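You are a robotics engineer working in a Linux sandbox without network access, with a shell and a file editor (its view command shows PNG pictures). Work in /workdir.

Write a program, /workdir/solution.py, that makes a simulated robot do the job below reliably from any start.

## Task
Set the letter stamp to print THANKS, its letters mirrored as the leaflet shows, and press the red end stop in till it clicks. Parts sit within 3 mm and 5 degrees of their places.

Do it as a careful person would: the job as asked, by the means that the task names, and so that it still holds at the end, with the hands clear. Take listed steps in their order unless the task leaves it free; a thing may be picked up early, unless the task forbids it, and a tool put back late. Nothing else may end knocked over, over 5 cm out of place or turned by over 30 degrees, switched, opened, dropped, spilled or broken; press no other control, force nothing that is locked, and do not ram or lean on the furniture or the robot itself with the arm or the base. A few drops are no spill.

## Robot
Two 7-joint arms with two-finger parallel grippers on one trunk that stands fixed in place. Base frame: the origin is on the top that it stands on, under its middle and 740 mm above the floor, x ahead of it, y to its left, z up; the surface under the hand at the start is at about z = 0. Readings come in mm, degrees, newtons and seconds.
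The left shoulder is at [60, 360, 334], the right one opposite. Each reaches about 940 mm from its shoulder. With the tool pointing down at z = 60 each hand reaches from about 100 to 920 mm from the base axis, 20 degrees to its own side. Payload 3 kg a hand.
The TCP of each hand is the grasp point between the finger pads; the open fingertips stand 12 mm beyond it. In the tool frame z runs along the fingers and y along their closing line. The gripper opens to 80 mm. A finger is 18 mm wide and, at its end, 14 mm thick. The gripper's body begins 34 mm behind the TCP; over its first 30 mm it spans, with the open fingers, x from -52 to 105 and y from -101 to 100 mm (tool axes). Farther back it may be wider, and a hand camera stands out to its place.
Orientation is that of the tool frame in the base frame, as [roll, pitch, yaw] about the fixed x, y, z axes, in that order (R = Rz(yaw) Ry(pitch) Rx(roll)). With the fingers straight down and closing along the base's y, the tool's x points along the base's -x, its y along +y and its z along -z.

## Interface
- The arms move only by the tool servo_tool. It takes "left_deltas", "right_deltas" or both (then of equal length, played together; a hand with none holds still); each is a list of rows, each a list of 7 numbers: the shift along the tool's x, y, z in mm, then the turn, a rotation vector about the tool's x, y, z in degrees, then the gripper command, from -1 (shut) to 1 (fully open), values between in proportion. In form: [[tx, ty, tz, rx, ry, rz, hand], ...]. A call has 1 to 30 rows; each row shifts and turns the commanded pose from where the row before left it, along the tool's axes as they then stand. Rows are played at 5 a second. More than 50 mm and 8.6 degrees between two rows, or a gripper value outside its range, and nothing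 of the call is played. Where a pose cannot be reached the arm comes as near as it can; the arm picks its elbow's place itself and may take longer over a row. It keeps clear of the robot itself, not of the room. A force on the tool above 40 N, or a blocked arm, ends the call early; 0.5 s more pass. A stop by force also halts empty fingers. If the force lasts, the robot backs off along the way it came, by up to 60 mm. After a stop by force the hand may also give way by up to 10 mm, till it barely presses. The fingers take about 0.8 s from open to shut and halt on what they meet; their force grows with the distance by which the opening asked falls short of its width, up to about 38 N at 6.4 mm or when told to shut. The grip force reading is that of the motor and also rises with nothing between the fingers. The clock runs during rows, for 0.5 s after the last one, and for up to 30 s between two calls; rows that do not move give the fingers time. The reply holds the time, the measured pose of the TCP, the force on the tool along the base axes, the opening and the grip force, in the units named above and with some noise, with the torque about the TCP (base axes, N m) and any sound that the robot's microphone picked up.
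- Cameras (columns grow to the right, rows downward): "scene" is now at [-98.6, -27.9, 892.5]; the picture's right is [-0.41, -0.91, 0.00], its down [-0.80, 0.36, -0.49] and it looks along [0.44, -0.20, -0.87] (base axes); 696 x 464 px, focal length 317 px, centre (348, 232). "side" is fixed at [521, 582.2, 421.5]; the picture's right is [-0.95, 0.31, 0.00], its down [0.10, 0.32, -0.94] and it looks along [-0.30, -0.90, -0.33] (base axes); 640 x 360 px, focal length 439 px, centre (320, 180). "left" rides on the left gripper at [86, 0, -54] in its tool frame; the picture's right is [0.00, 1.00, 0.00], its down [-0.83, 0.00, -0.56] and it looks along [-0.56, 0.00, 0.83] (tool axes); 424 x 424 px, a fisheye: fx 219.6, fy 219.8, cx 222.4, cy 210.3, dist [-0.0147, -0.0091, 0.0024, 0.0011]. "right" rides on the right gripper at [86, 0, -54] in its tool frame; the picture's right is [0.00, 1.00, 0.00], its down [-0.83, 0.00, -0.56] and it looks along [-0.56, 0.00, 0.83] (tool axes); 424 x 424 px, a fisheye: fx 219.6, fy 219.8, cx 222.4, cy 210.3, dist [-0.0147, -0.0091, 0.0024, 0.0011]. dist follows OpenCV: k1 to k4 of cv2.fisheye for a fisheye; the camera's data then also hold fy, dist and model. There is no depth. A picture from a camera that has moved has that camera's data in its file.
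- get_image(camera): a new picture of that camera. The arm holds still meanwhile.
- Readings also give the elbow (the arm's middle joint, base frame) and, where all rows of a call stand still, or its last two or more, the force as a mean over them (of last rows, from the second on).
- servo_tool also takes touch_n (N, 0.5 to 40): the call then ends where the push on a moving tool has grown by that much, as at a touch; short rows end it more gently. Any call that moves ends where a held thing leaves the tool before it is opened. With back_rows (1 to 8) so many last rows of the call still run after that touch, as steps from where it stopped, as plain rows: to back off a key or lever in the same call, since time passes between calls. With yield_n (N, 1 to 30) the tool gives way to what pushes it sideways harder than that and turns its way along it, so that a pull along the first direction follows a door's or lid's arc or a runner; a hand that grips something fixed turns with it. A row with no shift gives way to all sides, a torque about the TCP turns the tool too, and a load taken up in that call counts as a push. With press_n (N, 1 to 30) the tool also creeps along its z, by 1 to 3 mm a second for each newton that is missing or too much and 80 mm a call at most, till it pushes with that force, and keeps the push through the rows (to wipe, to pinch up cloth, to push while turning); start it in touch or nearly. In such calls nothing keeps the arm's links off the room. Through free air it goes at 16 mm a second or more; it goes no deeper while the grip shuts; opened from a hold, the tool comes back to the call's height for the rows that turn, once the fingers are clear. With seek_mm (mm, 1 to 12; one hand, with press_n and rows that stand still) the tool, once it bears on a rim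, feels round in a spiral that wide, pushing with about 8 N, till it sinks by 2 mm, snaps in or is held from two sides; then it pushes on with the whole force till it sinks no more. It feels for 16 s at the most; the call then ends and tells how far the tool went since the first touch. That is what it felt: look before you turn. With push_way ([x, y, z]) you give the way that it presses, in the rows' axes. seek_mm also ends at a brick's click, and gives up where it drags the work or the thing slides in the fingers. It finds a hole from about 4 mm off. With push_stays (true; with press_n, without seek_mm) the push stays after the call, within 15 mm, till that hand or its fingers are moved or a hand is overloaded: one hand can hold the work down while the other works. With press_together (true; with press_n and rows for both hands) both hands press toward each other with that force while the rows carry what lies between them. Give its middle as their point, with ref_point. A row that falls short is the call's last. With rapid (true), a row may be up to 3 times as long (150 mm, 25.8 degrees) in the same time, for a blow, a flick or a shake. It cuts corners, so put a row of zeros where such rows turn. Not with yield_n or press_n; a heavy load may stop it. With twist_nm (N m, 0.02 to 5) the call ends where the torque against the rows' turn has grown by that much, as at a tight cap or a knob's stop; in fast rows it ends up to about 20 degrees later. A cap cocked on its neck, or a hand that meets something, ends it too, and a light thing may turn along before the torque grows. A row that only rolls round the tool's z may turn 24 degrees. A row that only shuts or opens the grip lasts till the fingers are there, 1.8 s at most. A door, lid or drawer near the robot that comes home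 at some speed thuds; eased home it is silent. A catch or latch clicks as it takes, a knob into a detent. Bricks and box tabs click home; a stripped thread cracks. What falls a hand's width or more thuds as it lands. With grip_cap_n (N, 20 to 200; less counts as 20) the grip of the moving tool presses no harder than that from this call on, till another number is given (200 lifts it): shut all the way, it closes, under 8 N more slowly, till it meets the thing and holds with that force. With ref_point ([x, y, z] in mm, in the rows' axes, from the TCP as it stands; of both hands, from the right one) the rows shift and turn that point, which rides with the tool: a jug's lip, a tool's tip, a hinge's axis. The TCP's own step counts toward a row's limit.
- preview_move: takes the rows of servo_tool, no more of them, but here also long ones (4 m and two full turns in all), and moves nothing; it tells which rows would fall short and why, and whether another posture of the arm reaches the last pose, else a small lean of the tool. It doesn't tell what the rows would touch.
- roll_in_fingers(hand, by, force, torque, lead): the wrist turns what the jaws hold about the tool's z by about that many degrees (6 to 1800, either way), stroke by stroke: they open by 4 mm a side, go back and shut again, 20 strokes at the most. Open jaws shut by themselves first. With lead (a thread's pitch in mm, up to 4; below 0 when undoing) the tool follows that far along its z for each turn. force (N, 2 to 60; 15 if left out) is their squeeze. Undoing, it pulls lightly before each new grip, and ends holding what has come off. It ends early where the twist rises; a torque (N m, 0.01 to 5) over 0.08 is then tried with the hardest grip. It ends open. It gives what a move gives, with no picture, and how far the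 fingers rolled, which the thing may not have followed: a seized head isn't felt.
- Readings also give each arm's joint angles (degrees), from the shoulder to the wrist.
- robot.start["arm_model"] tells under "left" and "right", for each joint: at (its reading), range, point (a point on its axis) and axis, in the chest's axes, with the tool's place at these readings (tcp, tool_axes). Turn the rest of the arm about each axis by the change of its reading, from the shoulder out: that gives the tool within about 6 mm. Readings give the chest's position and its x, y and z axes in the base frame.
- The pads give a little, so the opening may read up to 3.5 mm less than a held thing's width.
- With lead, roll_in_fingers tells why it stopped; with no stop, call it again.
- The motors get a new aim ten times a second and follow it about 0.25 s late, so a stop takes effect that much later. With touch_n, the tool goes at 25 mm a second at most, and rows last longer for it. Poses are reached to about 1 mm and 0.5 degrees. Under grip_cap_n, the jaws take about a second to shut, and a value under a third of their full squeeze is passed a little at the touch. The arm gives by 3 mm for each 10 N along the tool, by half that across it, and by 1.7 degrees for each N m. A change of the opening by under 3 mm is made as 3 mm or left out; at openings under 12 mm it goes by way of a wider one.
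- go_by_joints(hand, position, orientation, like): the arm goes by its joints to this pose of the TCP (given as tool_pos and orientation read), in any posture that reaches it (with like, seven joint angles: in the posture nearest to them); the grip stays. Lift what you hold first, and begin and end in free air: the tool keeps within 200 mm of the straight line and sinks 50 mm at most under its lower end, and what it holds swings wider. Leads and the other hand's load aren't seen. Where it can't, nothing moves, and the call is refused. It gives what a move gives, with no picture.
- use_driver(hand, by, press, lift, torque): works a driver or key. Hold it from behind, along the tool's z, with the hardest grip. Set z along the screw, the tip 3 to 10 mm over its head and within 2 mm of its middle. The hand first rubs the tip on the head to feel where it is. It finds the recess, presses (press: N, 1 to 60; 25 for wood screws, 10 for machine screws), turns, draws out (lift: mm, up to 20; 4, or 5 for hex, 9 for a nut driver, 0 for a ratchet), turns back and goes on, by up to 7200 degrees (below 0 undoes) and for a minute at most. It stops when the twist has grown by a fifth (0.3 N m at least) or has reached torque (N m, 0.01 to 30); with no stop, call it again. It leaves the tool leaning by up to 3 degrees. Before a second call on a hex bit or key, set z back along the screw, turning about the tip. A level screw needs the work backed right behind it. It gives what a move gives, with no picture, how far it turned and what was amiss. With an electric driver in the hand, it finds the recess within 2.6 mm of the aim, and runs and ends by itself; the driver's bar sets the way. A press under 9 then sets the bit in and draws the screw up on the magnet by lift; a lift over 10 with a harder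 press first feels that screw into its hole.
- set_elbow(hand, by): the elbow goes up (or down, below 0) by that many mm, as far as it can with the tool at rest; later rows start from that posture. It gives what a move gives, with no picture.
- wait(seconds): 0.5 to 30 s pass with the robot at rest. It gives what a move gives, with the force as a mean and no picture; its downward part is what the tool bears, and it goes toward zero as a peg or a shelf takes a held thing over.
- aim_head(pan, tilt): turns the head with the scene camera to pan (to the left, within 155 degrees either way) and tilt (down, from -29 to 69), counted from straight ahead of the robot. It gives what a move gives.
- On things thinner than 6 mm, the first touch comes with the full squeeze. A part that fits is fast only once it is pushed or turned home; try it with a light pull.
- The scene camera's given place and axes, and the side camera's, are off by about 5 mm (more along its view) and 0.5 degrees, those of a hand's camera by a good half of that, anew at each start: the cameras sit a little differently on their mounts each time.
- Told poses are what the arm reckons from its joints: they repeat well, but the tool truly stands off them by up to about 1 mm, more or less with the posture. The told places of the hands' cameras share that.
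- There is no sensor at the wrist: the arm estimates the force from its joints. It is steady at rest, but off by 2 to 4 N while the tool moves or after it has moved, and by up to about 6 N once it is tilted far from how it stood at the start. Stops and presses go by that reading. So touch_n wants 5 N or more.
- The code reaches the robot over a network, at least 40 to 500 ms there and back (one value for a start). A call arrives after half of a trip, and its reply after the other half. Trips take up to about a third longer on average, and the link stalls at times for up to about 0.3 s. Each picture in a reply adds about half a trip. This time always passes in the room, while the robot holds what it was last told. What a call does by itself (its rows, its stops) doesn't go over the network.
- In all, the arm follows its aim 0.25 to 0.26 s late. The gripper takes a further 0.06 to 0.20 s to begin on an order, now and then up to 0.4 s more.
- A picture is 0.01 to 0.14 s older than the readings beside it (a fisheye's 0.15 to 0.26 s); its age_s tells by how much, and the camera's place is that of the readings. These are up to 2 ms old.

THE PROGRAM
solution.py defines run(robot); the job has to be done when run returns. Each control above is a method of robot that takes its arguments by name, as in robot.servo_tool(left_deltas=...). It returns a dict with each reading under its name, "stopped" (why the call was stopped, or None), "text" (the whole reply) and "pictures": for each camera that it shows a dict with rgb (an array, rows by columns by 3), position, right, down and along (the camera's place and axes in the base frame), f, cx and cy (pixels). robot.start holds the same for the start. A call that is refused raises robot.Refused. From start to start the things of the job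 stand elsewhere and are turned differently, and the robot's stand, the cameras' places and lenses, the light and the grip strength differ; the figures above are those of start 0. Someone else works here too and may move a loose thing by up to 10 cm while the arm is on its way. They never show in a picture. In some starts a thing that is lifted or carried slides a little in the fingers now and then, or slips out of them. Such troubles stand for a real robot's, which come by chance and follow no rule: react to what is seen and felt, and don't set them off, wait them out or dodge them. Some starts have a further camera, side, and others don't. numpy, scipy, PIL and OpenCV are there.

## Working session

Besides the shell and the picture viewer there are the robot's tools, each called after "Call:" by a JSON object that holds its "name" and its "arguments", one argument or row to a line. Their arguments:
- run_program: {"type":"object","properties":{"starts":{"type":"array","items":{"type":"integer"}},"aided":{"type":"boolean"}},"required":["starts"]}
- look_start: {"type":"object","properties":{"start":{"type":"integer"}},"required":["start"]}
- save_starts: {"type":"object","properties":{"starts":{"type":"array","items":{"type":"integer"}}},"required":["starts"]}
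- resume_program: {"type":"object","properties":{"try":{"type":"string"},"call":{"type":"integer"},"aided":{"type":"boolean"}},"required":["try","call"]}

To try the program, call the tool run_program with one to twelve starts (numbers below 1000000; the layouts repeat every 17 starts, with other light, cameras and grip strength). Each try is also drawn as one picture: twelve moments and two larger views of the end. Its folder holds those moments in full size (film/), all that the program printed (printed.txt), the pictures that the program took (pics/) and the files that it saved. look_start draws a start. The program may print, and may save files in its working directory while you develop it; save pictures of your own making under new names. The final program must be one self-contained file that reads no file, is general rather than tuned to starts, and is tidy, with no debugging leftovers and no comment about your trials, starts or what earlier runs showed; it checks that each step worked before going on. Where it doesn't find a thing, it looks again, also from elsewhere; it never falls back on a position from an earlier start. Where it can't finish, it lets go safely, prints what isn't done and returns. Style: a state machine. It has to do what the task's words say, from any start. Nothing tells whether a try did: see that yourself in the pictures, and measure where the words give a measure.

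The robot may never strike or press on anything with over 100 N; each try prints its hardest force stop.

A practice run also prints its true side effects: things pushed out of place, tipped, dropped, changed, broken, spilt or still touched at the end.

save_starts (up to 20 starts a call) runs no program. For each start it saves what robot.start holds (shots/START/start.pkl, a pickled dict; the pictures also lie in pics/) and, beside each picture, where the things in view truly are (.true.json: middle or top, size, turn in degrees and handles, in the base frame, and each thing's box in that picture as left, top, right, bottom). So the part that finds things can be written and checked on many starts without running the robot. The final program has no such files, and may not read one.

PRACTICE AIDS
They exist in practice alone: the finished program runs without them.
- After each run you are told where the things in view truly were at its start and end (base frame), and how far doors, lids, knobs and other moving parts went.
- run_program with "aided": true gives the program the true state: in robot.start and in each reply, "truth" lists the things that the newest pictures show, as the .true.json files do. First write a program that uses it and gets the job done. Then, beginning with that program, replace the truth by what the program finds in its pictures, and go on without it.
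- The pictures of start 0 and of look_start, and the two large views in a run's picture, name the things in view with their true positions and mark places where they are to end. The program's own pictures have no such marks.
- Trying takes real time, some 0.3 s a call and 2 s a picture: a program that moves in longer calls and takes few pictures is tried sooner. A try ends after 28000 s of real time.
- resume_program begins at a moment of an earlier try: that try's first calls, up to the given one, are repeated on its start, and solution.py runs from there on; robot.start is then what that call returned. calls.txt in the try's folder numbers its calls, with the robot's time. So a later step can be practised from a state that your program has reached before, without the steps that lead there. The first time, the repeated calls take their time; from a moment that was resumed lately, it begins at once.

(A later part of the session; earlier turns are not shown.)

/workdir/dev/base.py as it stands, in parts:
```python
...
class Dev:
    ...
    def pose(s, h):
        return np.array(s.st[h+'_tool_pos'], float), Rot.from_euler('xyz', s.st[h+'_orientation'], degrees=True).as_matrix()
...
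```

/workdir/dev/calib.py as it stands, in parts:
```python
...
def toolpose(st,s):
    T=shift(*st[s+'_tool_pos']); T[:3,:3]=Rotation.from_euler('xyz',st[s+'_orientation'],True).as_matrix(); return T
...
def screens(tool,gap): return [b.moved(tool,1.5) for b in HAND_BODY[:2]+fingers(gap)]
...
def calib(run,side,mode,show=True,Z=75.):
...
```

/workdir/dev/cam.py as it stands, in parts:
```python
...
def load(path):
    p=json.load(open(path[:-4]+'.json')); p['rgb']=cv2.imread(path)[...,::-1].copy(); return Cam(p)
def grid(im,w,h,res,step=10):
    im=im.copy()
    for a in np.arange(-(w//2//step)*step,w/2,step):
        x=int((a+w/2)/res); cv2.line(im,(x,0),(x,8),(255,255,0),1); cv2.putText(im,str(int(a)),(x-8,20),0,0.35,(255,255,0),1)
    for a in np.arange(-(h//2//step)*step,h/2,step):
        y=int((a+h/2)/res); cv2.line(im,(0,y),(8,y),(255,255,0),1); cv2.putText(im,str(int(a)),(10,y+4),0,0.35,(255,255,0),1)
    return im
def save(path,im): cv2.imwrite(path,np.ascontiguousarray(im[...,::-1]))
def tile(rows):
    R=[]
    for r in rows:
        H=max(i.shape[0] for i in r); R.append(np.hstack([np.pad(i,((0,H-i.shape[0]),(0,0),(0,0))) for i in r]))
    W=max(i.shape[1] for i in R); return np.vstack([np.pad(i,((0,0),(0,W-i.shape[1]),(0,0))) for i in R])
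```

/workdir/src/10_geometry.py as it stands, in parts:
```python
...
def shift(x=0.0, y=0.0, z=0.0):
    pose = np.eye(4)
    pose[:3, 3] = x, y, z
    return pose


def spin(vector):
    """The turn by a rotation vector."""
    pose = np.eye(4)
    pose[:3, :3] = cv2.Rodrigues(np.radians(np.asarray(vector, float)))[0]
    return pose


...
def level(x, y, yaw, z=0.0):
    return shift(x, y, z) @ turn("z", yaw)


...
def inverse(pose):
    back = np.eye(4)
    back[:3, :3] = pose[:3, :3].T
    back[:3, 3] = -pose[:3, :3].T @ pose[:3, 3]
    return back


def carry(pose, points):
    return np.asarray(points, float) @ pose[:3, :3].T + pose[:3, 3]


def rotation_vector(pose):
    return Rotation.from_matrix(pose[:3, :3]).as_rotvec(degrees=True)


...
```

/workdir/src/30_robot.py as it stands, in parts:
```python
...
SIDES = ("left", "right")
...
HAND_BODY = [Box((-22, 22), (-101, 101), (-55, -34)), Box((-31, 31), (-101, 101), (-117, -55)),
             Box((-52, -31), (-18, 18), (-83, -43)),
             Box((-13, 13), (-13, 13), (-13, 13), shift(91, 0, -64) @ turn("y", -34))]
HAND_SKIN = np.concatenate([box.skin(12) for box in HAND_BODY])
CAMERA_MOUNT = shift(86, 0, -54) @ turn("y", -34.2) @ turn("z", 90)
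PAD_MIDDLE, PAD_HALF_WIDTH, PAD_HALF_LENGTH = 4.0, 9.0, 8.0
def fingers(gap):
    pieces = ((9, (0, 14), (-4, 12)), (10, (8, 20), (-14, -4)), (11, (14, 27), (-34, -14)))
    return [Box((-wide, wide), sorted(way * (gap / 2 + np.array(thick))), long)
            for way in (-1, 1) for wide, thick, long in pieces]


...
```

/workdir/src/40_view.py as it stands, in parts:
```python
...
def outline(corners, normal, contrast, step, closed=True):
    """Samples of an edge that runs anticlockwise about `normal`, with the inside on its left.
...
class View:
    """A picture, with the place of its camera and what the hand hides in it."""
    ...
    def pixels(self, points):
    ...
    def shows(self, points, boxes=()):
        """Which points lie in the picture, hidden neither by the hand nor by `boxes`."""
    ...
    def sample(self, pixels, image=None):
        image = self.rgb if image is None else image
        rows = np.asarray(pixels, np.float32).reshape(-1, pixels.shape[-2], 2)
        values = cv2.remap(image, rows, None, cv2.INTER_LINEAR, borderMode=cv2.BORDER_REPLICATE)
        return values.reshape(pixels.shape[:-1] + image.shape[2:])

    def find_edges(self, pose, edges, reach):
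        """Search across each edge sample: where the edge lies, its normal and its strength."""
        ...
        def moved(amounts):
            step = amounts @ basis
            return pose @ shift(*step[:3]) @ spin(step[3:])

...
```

View /workdir/v/a.png

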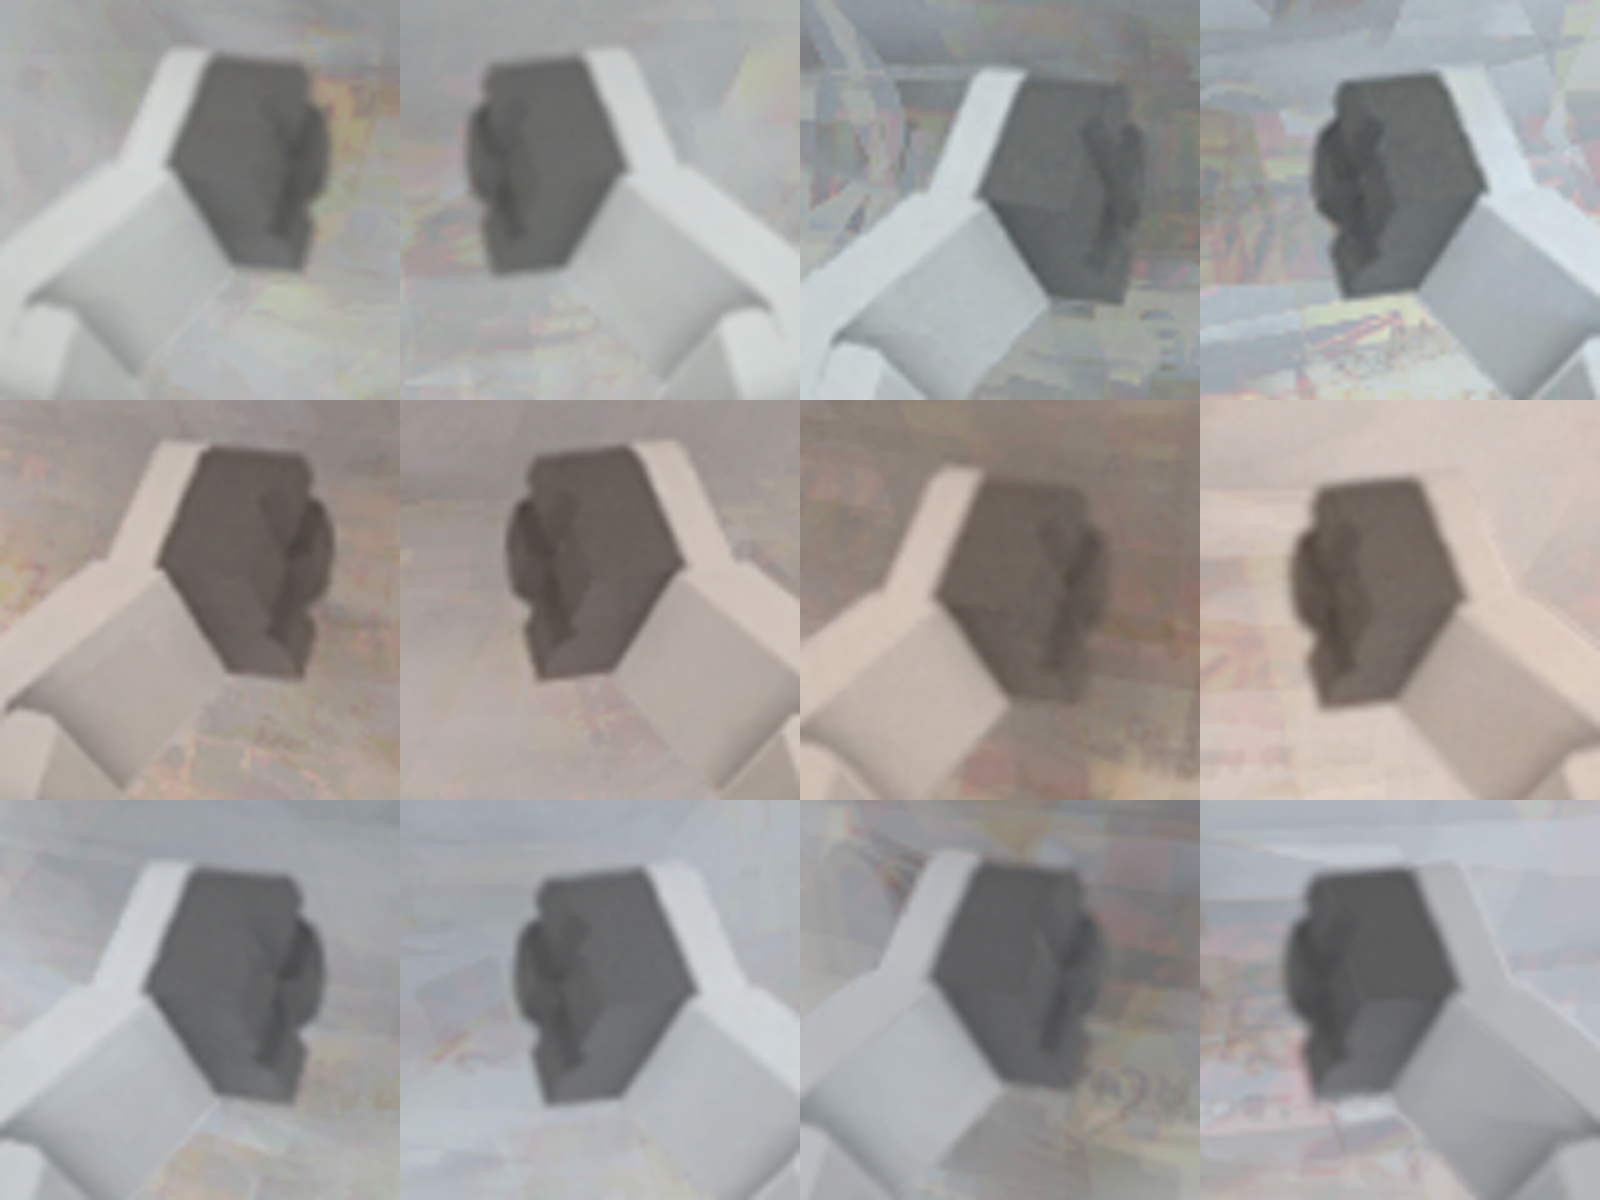

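```bash
cd /workdir; cat > dev/calib2.py <<'E'
import sys,pickle; sys.path.insert(0,'dev')
exec(open('dev/calib.py').read().split("def calib")[0])
def pad_edges(g,gap=80):
    xn,xf,zt,ze,yb=g; rows=[]
    for w in (1,-1):
        y=w*(gap/2+yb); yi=w*(gap/2+2.5)
        a=outline([(xn,yi,ze),(xn,y,ze),(xn,y,zt)][::-w],(1,0,0),LIGHTER,1.0,False)
        b=outline([(xn,y,zt),(xf,y,zt),(xf,yi,zt)][::-w],(0,0,-1),LIGHTER,1.0,False)
        rows+=[a,b]
    return np.concatenate(rows)
def into(pose,E):
    E=E.copy(); E[:,0]=carry(pose,E[:,0]); E[:,1:3]=E[:,1:3]@pose[:3,:3].T; return E
G=[9,-9,-4,12,9]
if __name__=='__main__':
  from cam import tile,save
  rows=[]
  for run in ['005_start14','005_start3','005_start7']:
    T,log=pickle.load(open(f'runs/{run}/log.pkl','rb')); r=[]
    for side in SIDES:
        pics=[p for tag,s,p,st in log if s==side]
        p=dict(pics[0]); p['rgb']=np.median([q['rgb'] for q in pics],0)
        v=View(p,np.eye(4)); E=into(inverse(CAMERA_MOUNT),pad_edges(G))
        P,sh=v.fit(np.eye(4),E,[3,3,5,.3,.3,.3],(9,6,4,2,1.5)); C=inverse(P)
        print(run,side,C[:3,3],rotation_vector(C),round(sh,2))
        for x0 in (80,280):
            im=cv2.resize(np.clip(255*(p['rgb'][255:335,x0:x0+80]/255)**.6,0,255).astype(np.uint8),None,fx=5,fy=5,interpolation=cv2.INTER_CUBIC)
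            for q in v.pixels(carry(P,E[:,0])): cv2.circle(im,tuple(((q-[x0,255]+.5)*5-.5).round().astype(int)),1,(255,255,0),-1)
            r.append(im)
    rows.append(r)
  save('v/a.png',tile(rows))
E
python3 dev/calib2.py
```

```text
005_start14 left [ 1.81  0.05 -3.84] [0.02 0.07 0.03] 0.86
005_start14 right [-1.86 -0.5   1.47] [ 0.04 -0.06 -0.03] 0.85
005_start3 left [-0.57  2.4   2.47] [ 0.01 -0.06 -0.1 ] 0.83
005_start3 right [ 1.48 -0.3   3.69] [ 0.03  0.03 -0.01] 0.86
005_start7 left [-0.51  0.92  5.34] [ 0.04 -0.07 -0.11] 0.85
005_start7 right [2.09 0.94 3.2 ] [ 0.04 -0.03 -0.15] 0.83
```

View /workdir/v/a.png

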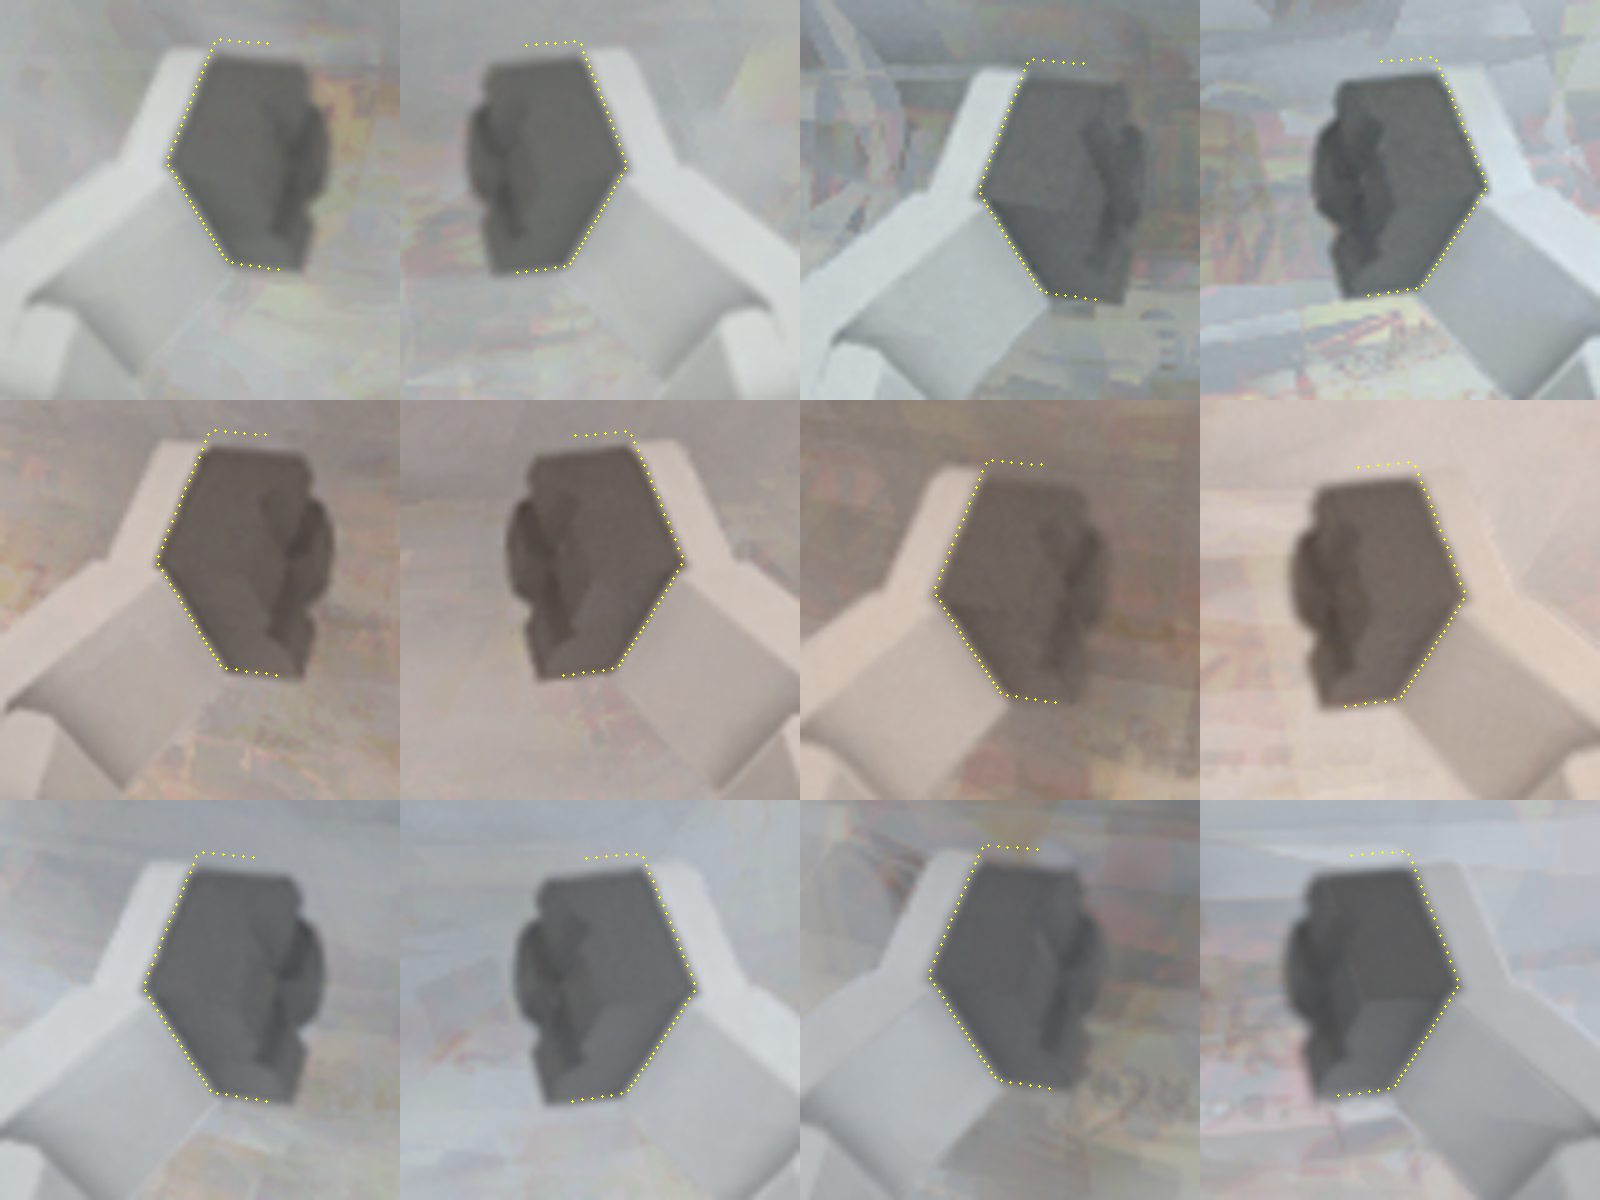

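```bash
cd /workdir; cat > dev/calib3.py <<'E'
exec(open('dev/calib2.py').read().split("if __name__")[0])
RUNS=['005_start14','005_start3','005_start7']
G=np.array([9,-9,-4,10.4,9.])
cams=[]
for ri,run in enumerate(RUNS):
    T,log=pickle.load(open(f'runs/{run}/log.pkl','rb'))
    for side in SIDES:
        pics=[p for tag,s,p,st in log if s==side]
        p=dict(pics[0]); p['rgb']=np.median([q['rgb'] for q in pics],0)
        v=View(p,np.eye(4)); E=into(inverse(CAMERA_MOUNT),pad_edges(G))
        P,sh=v.fit(np.eye(4),E,[3,3,5,.3,.3,.3],(9,6,4,2,1.5)); C=inverse(P)
        V=[(View(p,np.eye(4),screens(toolpose(st,side),80)),toolpose(st,side)) for tag,s,p,st in log if tag=='holder' and s==side]
        cams.append(dict(pad=v,V=V,x=np.r_[C[:3,3],rotation_vector(C),325,-172,-90,75,0],name=(run,side),gap=log[0][3][side+'_finger_gap']))
x=np.concatenate([c['x'] for c in cams]+[G,[84.5,20.5]]); N=11
E0=rim(84.5,20.5,0)
def mount(y): return CAMERA_MOUNT@shift(*y[:3])@spin(y[3:6])
def setcam(v,c,y): v.camera=c; v.eye=c[:3,3]; v.focal=np.array([219.6,219.8])*(1+y[10]/100)
def padpts(g,gap):
    E=pad_edges(G,gap); P=E[:,0].copy()
    P[:,0]=np.interp(P[:,0],[G[1],G[0]],[g[1],g[0]]); P[:,2]=np.interp(P[:,2],[G[2],G[3]],[g[2],g[3]]); P[:,1]+=np.sign(P[:,1])*(g[4]-G[4]); E[:,0]=P; return E
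FOC=float(sys.argv[1])
for reach in (3,2,1.5,1.5):
    for i,c in enumerate(cams):
        y=x[i*N:i*N+N]; H=level(*y[6:10]); c['obs']=[]
        setcam(c['pad'],mount(y),y); c['pobs']=c['pad'].find_edges(np.eye(4),padpts(x[-7:-2],c['gap']),reach)
        for v,tool in c['V']:
            setcam(v,tool@mount(y),y); E=E0.copy(); E[:,0]*=[x[-2]/84.5,x[-1]/20.5,1]
            P=carry(H,E[:,0]); ok=v.shows(P)&(((v.eye-P)*(E[:,2]@H[:3,:3].T)).sum(1)<0)
            idx=np.flatnonzero(ok); c['obs'].append((idx,*v.find_edges(H,E[idx],reach)))
    def res(x,split=False):
        r=[]
        for i,c in enumerate(cams):
            y=x[i*N:i*N+N]; H=level(*y[6:10]); q=[]
            setcam(c['pad'],mount(y),y); f,n,w=c['pobs']
            q.append(((c['pad'].pixels(padpts(x[-7:-2],c['gap'])[:,0])-f)*n).sum(1)*w)
            for (v,tool),(idx,f,n,w) in zip(c['V'],c['obs']):
                setcam(v,tool@mount(y),y); q.append(((v.pixels(carry(H,E0[idx,0]*[x[-2]/84.5,x[-1]/20.5,1]))-f)*n).sum(1)*w*.5)
            if split: print(c['name'],y,np.array([np.median(np.abs(a)) for a in q]))
            r+=q+[y[:6]/[3,3,5,.4,.4,.4]*.3,[(y[9]-75)*1,y[10]/FOC]]
        return np.concatenate(r+[(x[-7:-2]-G)*.05])
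    x=least_squares(res,x,loss='soft_l1',f_scale=0.3,max_nfev=8).x
res(x,True); print(x[-7:])
pickle.dump({c['name']:mount(x[i*N:i*N+N]) for i,c in enumerate(cams)},open('dev/mounts.pkl','wb'))
E
python3 dev/calib3.py 10 & python3 dev/calib3.py 0.001 > /tmp/b.txt; wait; cat /tmp/b.txt
```

```text
('005_start14', 'left') [   1.23   -0.27   -3.72   -0.33    0.29   -0.02  325.09 -171.88  -89.9    74.93   -0.65] [0.11 0.09 0.11 0.06 0.06 0.07 0.05 0.11 0.06 0.07 0.11]
('005_start14', 'right') [  -2.2    -0.52    0.68   -0.16    0.17   -0.03  325.25 -171.99  -89.9    75.06    0.03] [0.1  0.05 0.08 0.19 0.09 0.07 0.08 0.06 0.11 0.07]
('005_start3', 'left') [  -0.21    2.43    1.83   -0.11   -0.23   -0.09  324.4  -171.63  -90.     74.59   -0.26] [0.08 0.06 0.06 0.09 0.06 0.05 0.05 0.1  0.06 0.1  0.08]
('005_start3', 'right') [   1.52   -0.44    2.96   -0.25    0.06    0.22  325.27 -171.58  -90.06   75.     -0.06] [0.13 0.11 0.13 0.11 0.09 0.09 0.07 0.09 0.09 0.05]
('005_start7', 'left') [  -0.52    0.63    4.89   -0.38   -0.07   -0.16  325.58 -171.28  -89.9    75.13   -0.34] [0.09 0.08 0.09 0.15 0.14 0.04 0.08 0.11 0.09 0.05 0.13]
('005_start7', 'right') [   2.15    0.71    2.64   -0.27   -0.08   -0.18  325.55 -171.88  -89.98   75.44   -0.23] [0.16 0.11 0.13 0.08 0.05 0.08 0.08 0.2  0.09 0.12]
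[11.72 -6.75 -6.36  7.08  7.5  84.29 20.32]
('005_start14', 'left') [   1.42   -0.15   -4.62   -0.27    0.21    0.01  325.09 -171.88  -89.94   74.76   -0.  ] [0.13 0.09 0.13 0.06 0.06 0.07 0.05 0.11 0.08 0.06 0.11]
('005_start14', 'right') [  -2.22   -0.5     0.68   -0.15    0.18   -0.03  325.24 -171.99  -89.9    75.13    0.  ] [0.11 0.05 0.07 0.21 0.09 0.07 0.08 0.07 0.11 0.07]
('005_start3', 'left') [  -0.13    2.51    1.46   -0.08   -0.26   -0.07  324.4  -171.62  -90.03   74.54   -0.  ] [0.08 0.06 0.06 0.09 0.06 0.05 0.05 0.09 0.06 0.08 0.09]
('005_start3', 'right') [   1.52   -0.4     2.84   -0.24    0.06    0.22  325.27 -171.57  -90.06   75.02   -0.  ] [0.13 0.12 0.14 0.11 0.09 0.09 0.07 0.08 0.09 0.05]
('005_start7', 'left') [  -0.42    0.71    4.45   -0.34   -0.12   -0.14  325.58 -171.29  -89.93   75.05   -0.  ] [0.1  0.1  0.08 0.15 0.14 0.04 0.09 0.11 0.09 0.05 0.14]
('005_start7', 'right') [   2.2     0.8     2.32   -0.23   -0.1    -0.18  325.56 -171.86  -89.98   75.38   -0.  ] [0.14 0.12 0.13 0.07 0.05 0.08 0.08 0.2  0.09 0.12]
[11.31 -7.25 -6.14  7.36  7.77 84.28 20.32]
```

```bash
cd /workdir; sed -i 's/turn("y", -34.2)/turn("y", -34.3)/' src/30_robot.py; sed -i 's/\[(x\[-7:-2\]-G)\*.05\]/[(x[-7:-2]-G)*[10,.05,.05,.05,.05]]/' dev/calib3.py; python3 dev/calib3.py 0.001
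```

```text
('005_start14', 'left') [   1.45   -0.17   -4.73   -0.19    0.2     0.    325.1  -171.89  -89.94   74.84   -0.  ] [0.16 0.09 0.12 0.06 0.06 0.08 0.05 0.13 0.07 0.05 0.11]
('005_start14', 'right') [  -2.27   -0.59    0.69   -0.09    0.18   -0.    325.25 -171.98  -89.92   75.08    0.  ] [0.12 0.05 0.08 0.17 0.09 0.07 0.08 0.07 0.12 0.07]
('005_start3', 'left') [  -0.12    2.59    1.44    0.05   -0.27   -0.07  324.39 -171.62  -90.03   74.58   -0.  ] [0.09 0.06 0.06 0.09 0.06 0.06 0.04 0.09 0.06 0.08 0.09]
('005_start3', 'right') [   1.58   -0.45    2.88   -0.15    0.05    0.21  325.27 -171.58  -90.06   74.98   -0.  ] [0.13 0.11 0.12 0.11 0.09 0.09 0.07 0.09 0.09 0.05]
('005_start7', 'left') [  -0.42    0.7     4.51   -0.23   -0.11   -0.14  325.59 -171.29  -89.93   75.     -0.  ] [0.09 0.09 0.08 0.15 0.13 0.04 0.1  0.1  0.09 0.06 0.14]
('005_start7', 'right') [   2.3     0.81    2.34   -0.13   -0.12   -0.19  325.56 -171.86  -89.97   75.37   -0.  ] [0.14 0.11 0.13 0.08 0.05 0.07 0.08 0.19 0.08 0.12]
[  9.   -10.12  -4.66   9.27   9.27  84.28  20.32]
```

```bash
cd /workdir; cat > dev/data.py <<'E'
import sys,pickle,glob; sys.path.insert(0,'dev')
from cam import tile,save,grid
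for f in sorted(glob.glob('src/*.py')): exec(open(f).read())
np.set_printoptions(suppress=True,precision=2,linewidth=200)
def toolpose(st,s):
    T=shift(*st[s+'_tool_pos']); T[:3,:3]=Rotation.from_euler('xyz',st[s+'_orientation'],True).as_matrix(); return T
def screens_(tool,gap): return [b.moved(tool,1.5) for b in HAND_BODY[:2]+fingers(gap)]
MOUNTS=pickle.load(open('dev/mounts.pkl','rb'))
RUNS=['005_start14','005_start3','005_start7']
def views():
    for run in RUNS:
        T,log=pickle.load(open(f'runs/{run}/log.pkl','rb'))
        for tag,s,p,st in log:
            tool=toolpose(st,s); yield run,T,tag,s,View(p,tool@MOUNTS[run,s],screens_(tool,80)),tool
def rect(v,pose,w,h,res):
    u,vv=np.meshgrid((np.arange(int(w/res))+.5)*res-w/2,(np.arange(int(h/res))+.5)*res-h/2)
    return v.sample(v.pixels(carry(pose,np.stack([u,-vv,0*u],-1))))
def u8(im): return np.clip(im,0,255).astype(np.uint8)
E
cat > dev/t3.py <<'E'
exec(open('dev/data.py').read())
by={}
for run,T,tag,s,v,tool in views():
    if 'block' in tag:
        t=T[tag]; by.setdefault(tag,[]).append(u8(rect(v,level(*t['centre'][:2],t['yaw'],29),36,36,.2)*1.3))
save('v/a.png',tile([by[k] for k in sorted(by)]))
E
python3 dev/t3.py
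```

```text
(no output)
```

View /workdir/v/a.png

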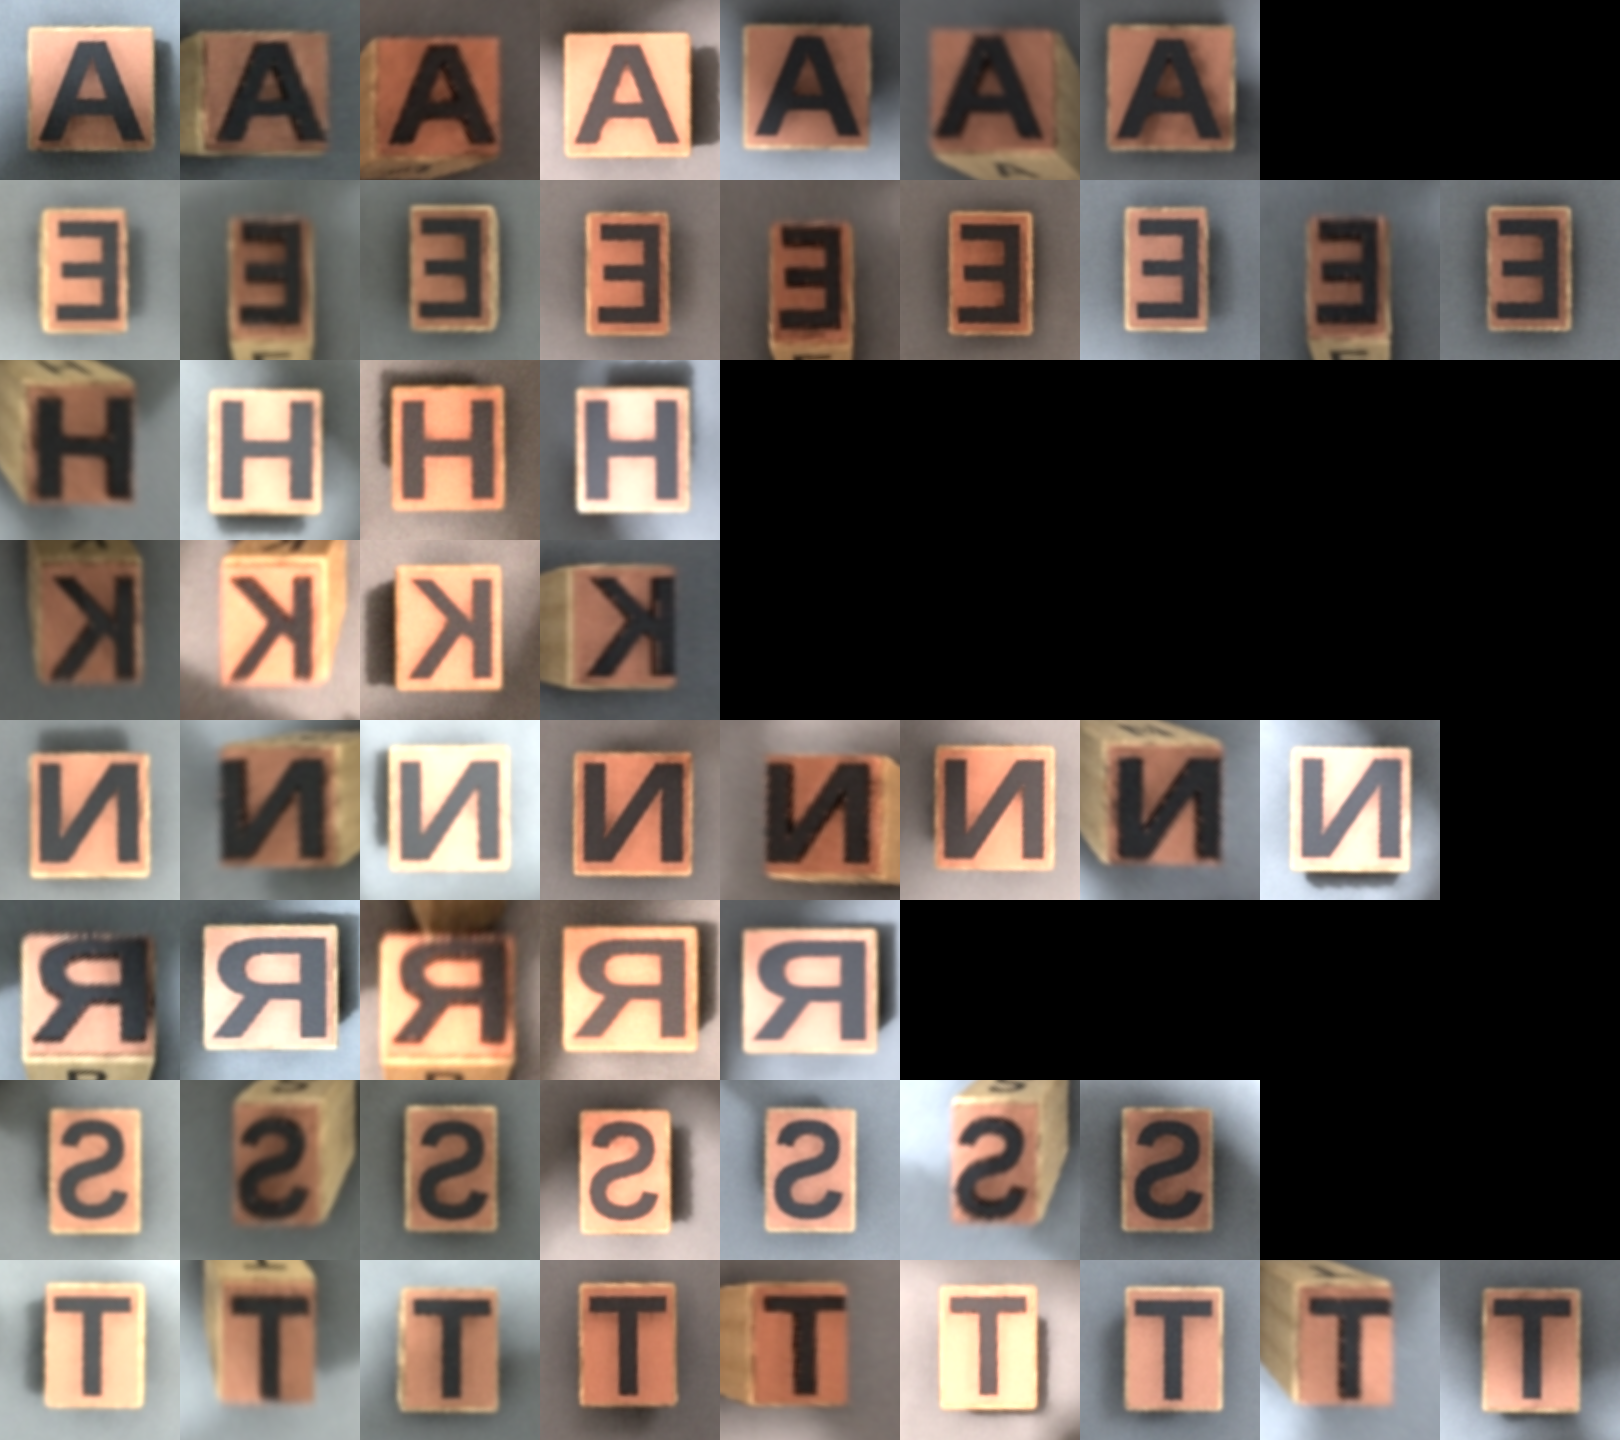

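```bash
cd /workdir; cat > dev/t4.py <<'E'
exec(open('dev/data.py').read())
from scipy import ndimage as ni
by={}; res=.1
for run,T,tag,s,v,tool in views():
    if 'block' in tag:
        t=T[tag]; pose=level(*t['centre'][:2],t['yaw'],29)
        if np.linalg.norm(v.eye[:2]-pose[:2,3])>20: continue
        im=rect(v,pose,36,36,res); w=t['size'][0]
        f=im[...,0]-0.6*im[...,2]; f=im[...,0]
        c=f[80:280,int(180-w*5+25):int(180+w*5-25)]; lo,hi=np.percentile(c,12),np.percentile(c,80)
        g=np.clip((hi-f)/(hi-lo),0,1)
        lab,n=ni.label(g>.5); sz=[(lab[100:260,130:230]==k).sum() for k in range(1,n+1)]; m=lab==1+np.argmax(sz)
        ys,xs=np.nonzero(m); cx,cy=(xs.min()+xs.max())/2,(ys.min()+ys.max())/2
        if np.ptp(xs)>w*10-10: continue
        g=ni.shift(g*ni.binary_dilation(m,iterations=8),(179.5-cy,179.5-cx),order=1)
        by.setdefault(tag[7].upper(),[]).append((g,ni.shift(im,(179.5-cy,179.5-cx,0),order=1),np.ptp(xs)*res,np.ptp(ys)*res))
r=[]
for k in 'THANKSER':
    g=np.mean([a[0] for a in by[k]],0); im=u8(np.mean([a[1] for a in by[k]],0)).copy()
    print(k,len(by[k]),np.mean([a[2:] for a in by[k]],0))
    cs,_=cv2.findContours((g>.5).astype(np.uint8),cv2.RETR_LIST,cv2.CHAIN_APPROX_NONE)
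    for c in cs:
        p=cv2.approxPolyDP(c,3.0 if k in 'SR' else 6,True)[:,0]; cv2.polylines(im,[p],True,(0,255,0),1)
        print('   ',[(round((x-179.5)*res,1),round((179.5-y)*res,1)) for x,y in p.tolist()])
    r.append(grid(im,36,36,res,5))
save('v/a.png',tile([r[:4],r[4:]]))
E
python3 dev/t4.py
```

```text
T 6 [15.5  20.02]
    [(-7.2, 9.8), (-7.2, 6.8), (-2.1, 5.9), (-1.9, -9.2), (-1.1, -10.0), (1.5, -9.9), (2.1, 5.8), (7.5, 6.8), (7.6, 9.5)]
H 3 [18.83 19.97]
    [(8.8, 9.8), (4.8, 9.7), (4.5, 3.1), (2.2, 2.0), (-4.2, 2.2), (-5.0, 9.5), (-9.2, 9.5), (-8.8, -9.8), (-5.1, -9.5), (-4.8, -1.9), (4.0, -1.6), (4.8, -9.5), (9.0, -9.6)]
A 3 [20.77 20.03]
    [(-0.2, 4.0), (1.9, -0.7), (0.9, -1.2), (-1.9, -0.2)]
    [(-2.8, 9.8), (-10.4, -9.5), (-6.5, -9.6), (-3.5, -5.2), (2.6, -4.9), (4.0, -5.6), (6.1, -9.9), (9.9, -9.9), (9.9, -7.9), (2.9, 9.2), (1.9, 10.0)]
N 4 [20.08 19.95]
    [(9.8, 9.5), (4.4, 9.7), (-5.2, -3.6), (-5.9, 9.2), (-9.7, 9.7), (-9.8, -9.7), (-4.2, -9.6), (5.1, 3.2), (5.7, -9.5), (9.5, -9.8)]
K 1 [16.4 19.9]
    [(-7.4, 9.8), (-1.1, 1.8), (-8.2, -9.7), (-4.2, -9.8), (2.1, -1.5), (4.2, -3.1), (4.5, -9.7), (7.9, -9.7), (7.9, 9.8), (4.5, 9.8), (3.7, 2.7), (-3.6, 9.6)]
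S 5 [13.46 19.7 ]
    [(-2.5, 9.7), (-5.2, 8.1), (-6.1, 5.4), (-3.7, 4.7), (-1.2, 6.8), (1.1, 6.9), (2.8, 5.8), (3.0, 4.2), (1.7, 2.7), (-3.6, 1.0), (-5.8, -0.8), (-6.7, -3.0), (-6.6, -5.9), (-5.2, -8.2), (-3.1, -9.5), (-1.1, -9.9), (3.1, -9.5), (5.9, -7.5), (6.8, -5.4), (6.5, -4.8), (4.0, -4.4), (2.2, -6.4), (-0.1, -7.0), (-2.6, -6.2), (-3.4, -5.2), (-3.4, -4.0), (-1.9, -2.1), (3.5, -0.4), (5.2, 1.0), (6.2, 3.4), (6.0, 6.4), (5.4, 7.7), (3.2, 9.2), (0.6, 9.9)]
E 6 [12.42 19.85]
    [(-5.6, 9.7), (-5.2, 6.9), (2.7, 6.0), (2.5, 2.1), (-4.7, 1.6), (-5.1, -0.4), (-4.0, -1.4), (2.4, -1.8), (2.9, -5.2), (2.1, -6.6), (-5.8, -6.9), (-6.1, -9.5), (5.7, -9.8), (6.0, 9.5)]
R 3 [22.1  19.83]
    [(-5.1, 4.7), (-3.8, 6.2), (-1.8, 6.8), (5.4, 6.7), (5.9, 6.1), (5.9, 1.4), (4.7, 0.8), (-3.0, 1.0), (-4.8, 2.1)]
    [(-9.3, 7.7), (-10.6, 5.4), (-10.2, 2.2), (-8.8, 0.2), (-6.1, -1.2), (-5.6, -2.1), (-11.1, -9.7), (-5.9, -9.6), (-0.2, -2.5), (5.2, -2.4), (5.9, -3.0), (6.2, -9.8), (10.8, -9.8), (11.0, 8.7), (10.6, 9.8), (-3.8, 9.9), (-7.0, 9.2)]
```

View /workdir/v/a.png

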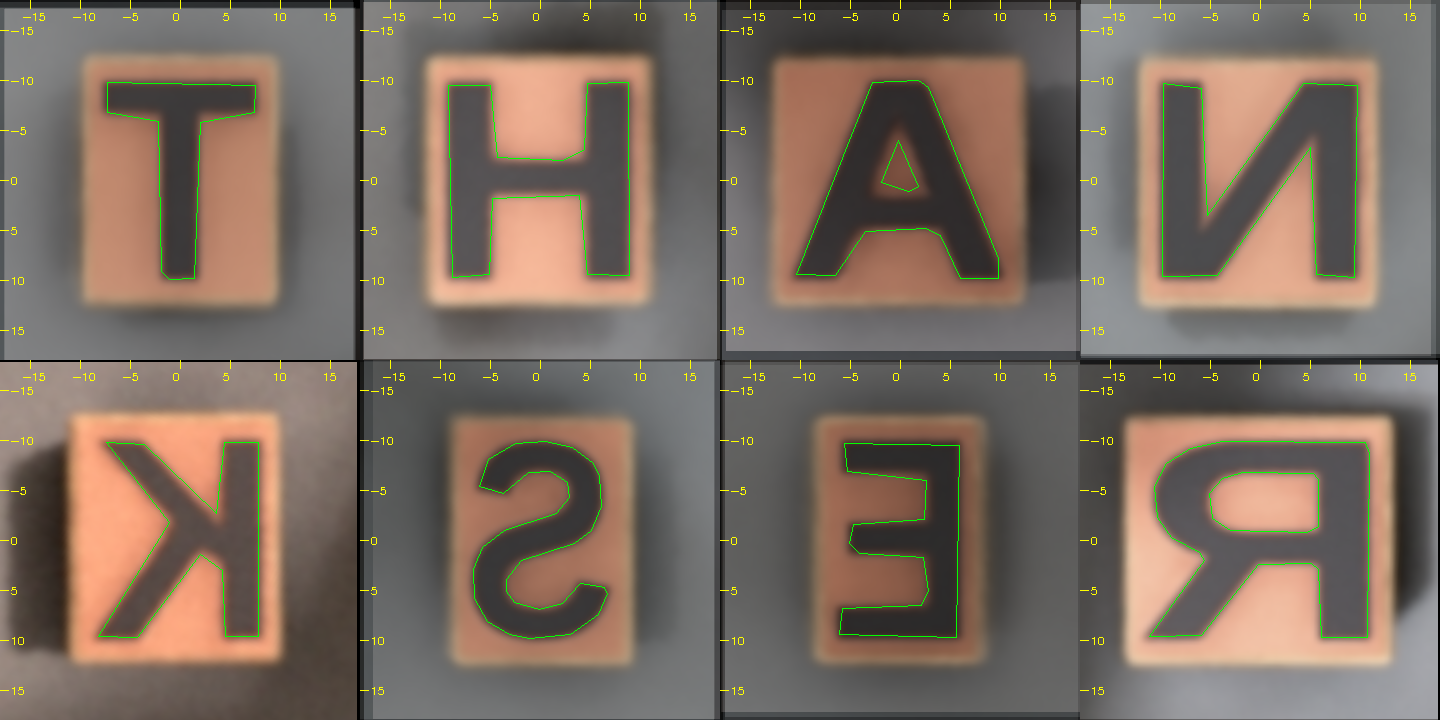

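```bash
cd /workdir
cat > dev/t5.py <<'E'
exec(open('dev/data.py').read())
import json
for k in range(17):
    st=pickle.load(open(f'shots/{k}/start.pkl','rb'))
    print(k,st['left_tool_pos'],np.round(st['left_orientation']),st['right_tool_pos'],np.round(st['right_orientation']))
r=[];r2=[]
for run,T,tag,s,v,tool in views():
    if 'stop' in tag:
        t=T[tag]; c=v.pixels(np.array([t['centre']],float))[0].astype(int)
        r.append(cv2.resize(u8(v.rgb[max(c[1]-50,0):c[1]+50,c[0]-50:c[0]+50]*1.2),None,fx=2.5,fy=2.5,interpolation=cv2.INTER_CUBIC))
        r2.append(grid(u8(rect(v,level(*t['centre'][:2],t['yaw'],16),50,50,.2)*1.2),50,50,.2,5))
rows=[r[:6],r2[:6]]
for f in ('060','090'):
    rows.append([]) if f=='060' else None
    rows[-1].append(cv2.resize(cv2.imread(f'runs/004_start0/pics/{f}_left.png')[100:380,80:360,::-1],None,fx=2.5,fy=2.5,interpolation=cv2.INTER_CUBIC))
save('v/a.png',tile(rows))
E
python3 dev/t5.py
```

```text
0 [478.7, -77.7, 357.1] [-180.    0. -180.] [363.6, -425.7, 293.4] [ 180.    0. -180.]
1 [483.4, -41.8, 391.6] [-180.    0.  180.] [298.7, -452.8, 312.2] [-180.    0.  180.]
2 [484.2, -23.4, 370.7] [ 180.    0. -180.] [310.7, -420.6, 391.7] [-180.    0. -180.]
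3 [484.7, -6.9, 379.4] [180.   0. 180.] [382.5, -408.8, 317.2] [180.   0. 180.]
4 [571.3, -30.7, 376.6] [ 180.    0. -180.] [395.0, -421.8, 394.6] [-180.    0.  180.]
5 [483.8, -41.1, 371.2] [ 180.    0. -180.] [365.6, -424.0, 339.5] [-180.    0. -180.]
6 [515.9, 19.3, 373.3] [ 180.   -0. -180.] [363.1, -426.3, 321.5] [-180.    0. -180.]
7 [546.0, -30.9, 372.1] [180.   0. 180.] [302.9, -379.3, 378.2] [180.   0. 180.]
8 [565.3, -59.2, 340.3] [ 180.    0. -180.] [298.7, -381.9, 382.7] [ 180.    0. -180.]
9 [590.7, -40.4, 306.4] [-180.    0.  180.] [362.7, -426.1, 348.8] [-180.    0. -180.]
10 [634.3, -64.7, 297.9] [ 180.    0. -180.] [69.2, -780.1, 327.4] [-180.   -0. -180.]
11 [553.8, -83.4, 306.0] [-180.    0. -180.] [346.8, -409.5, 362.7] [-180.    0. -180.]
12 [559.4, -28.8, 302.1] [ 180.    0. -180.] [288.8, -389.6, 394.6] [-180.    0. -180.]
13 [483.0, -46.1, 391.8] [180.   0. 180.] [280.5, -435.9, 394.9] [ 180.    0. -180.]
14 [582.7, -10.0, 288.5] [-180.    0.  180.] [543.5, -413.1, 312.6] [ 180.    0. -180.]
15 [596.0, -36.4, 392.1] [-180.    0.  180.] [318.2, -436.9, 394.2] [180.  -0. 180.]
16 [484.9, -16.4, 289.1] [ 180.    0. -180.] [369.6, -421.3, 321.0] [ 180.    0. -180.]
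```

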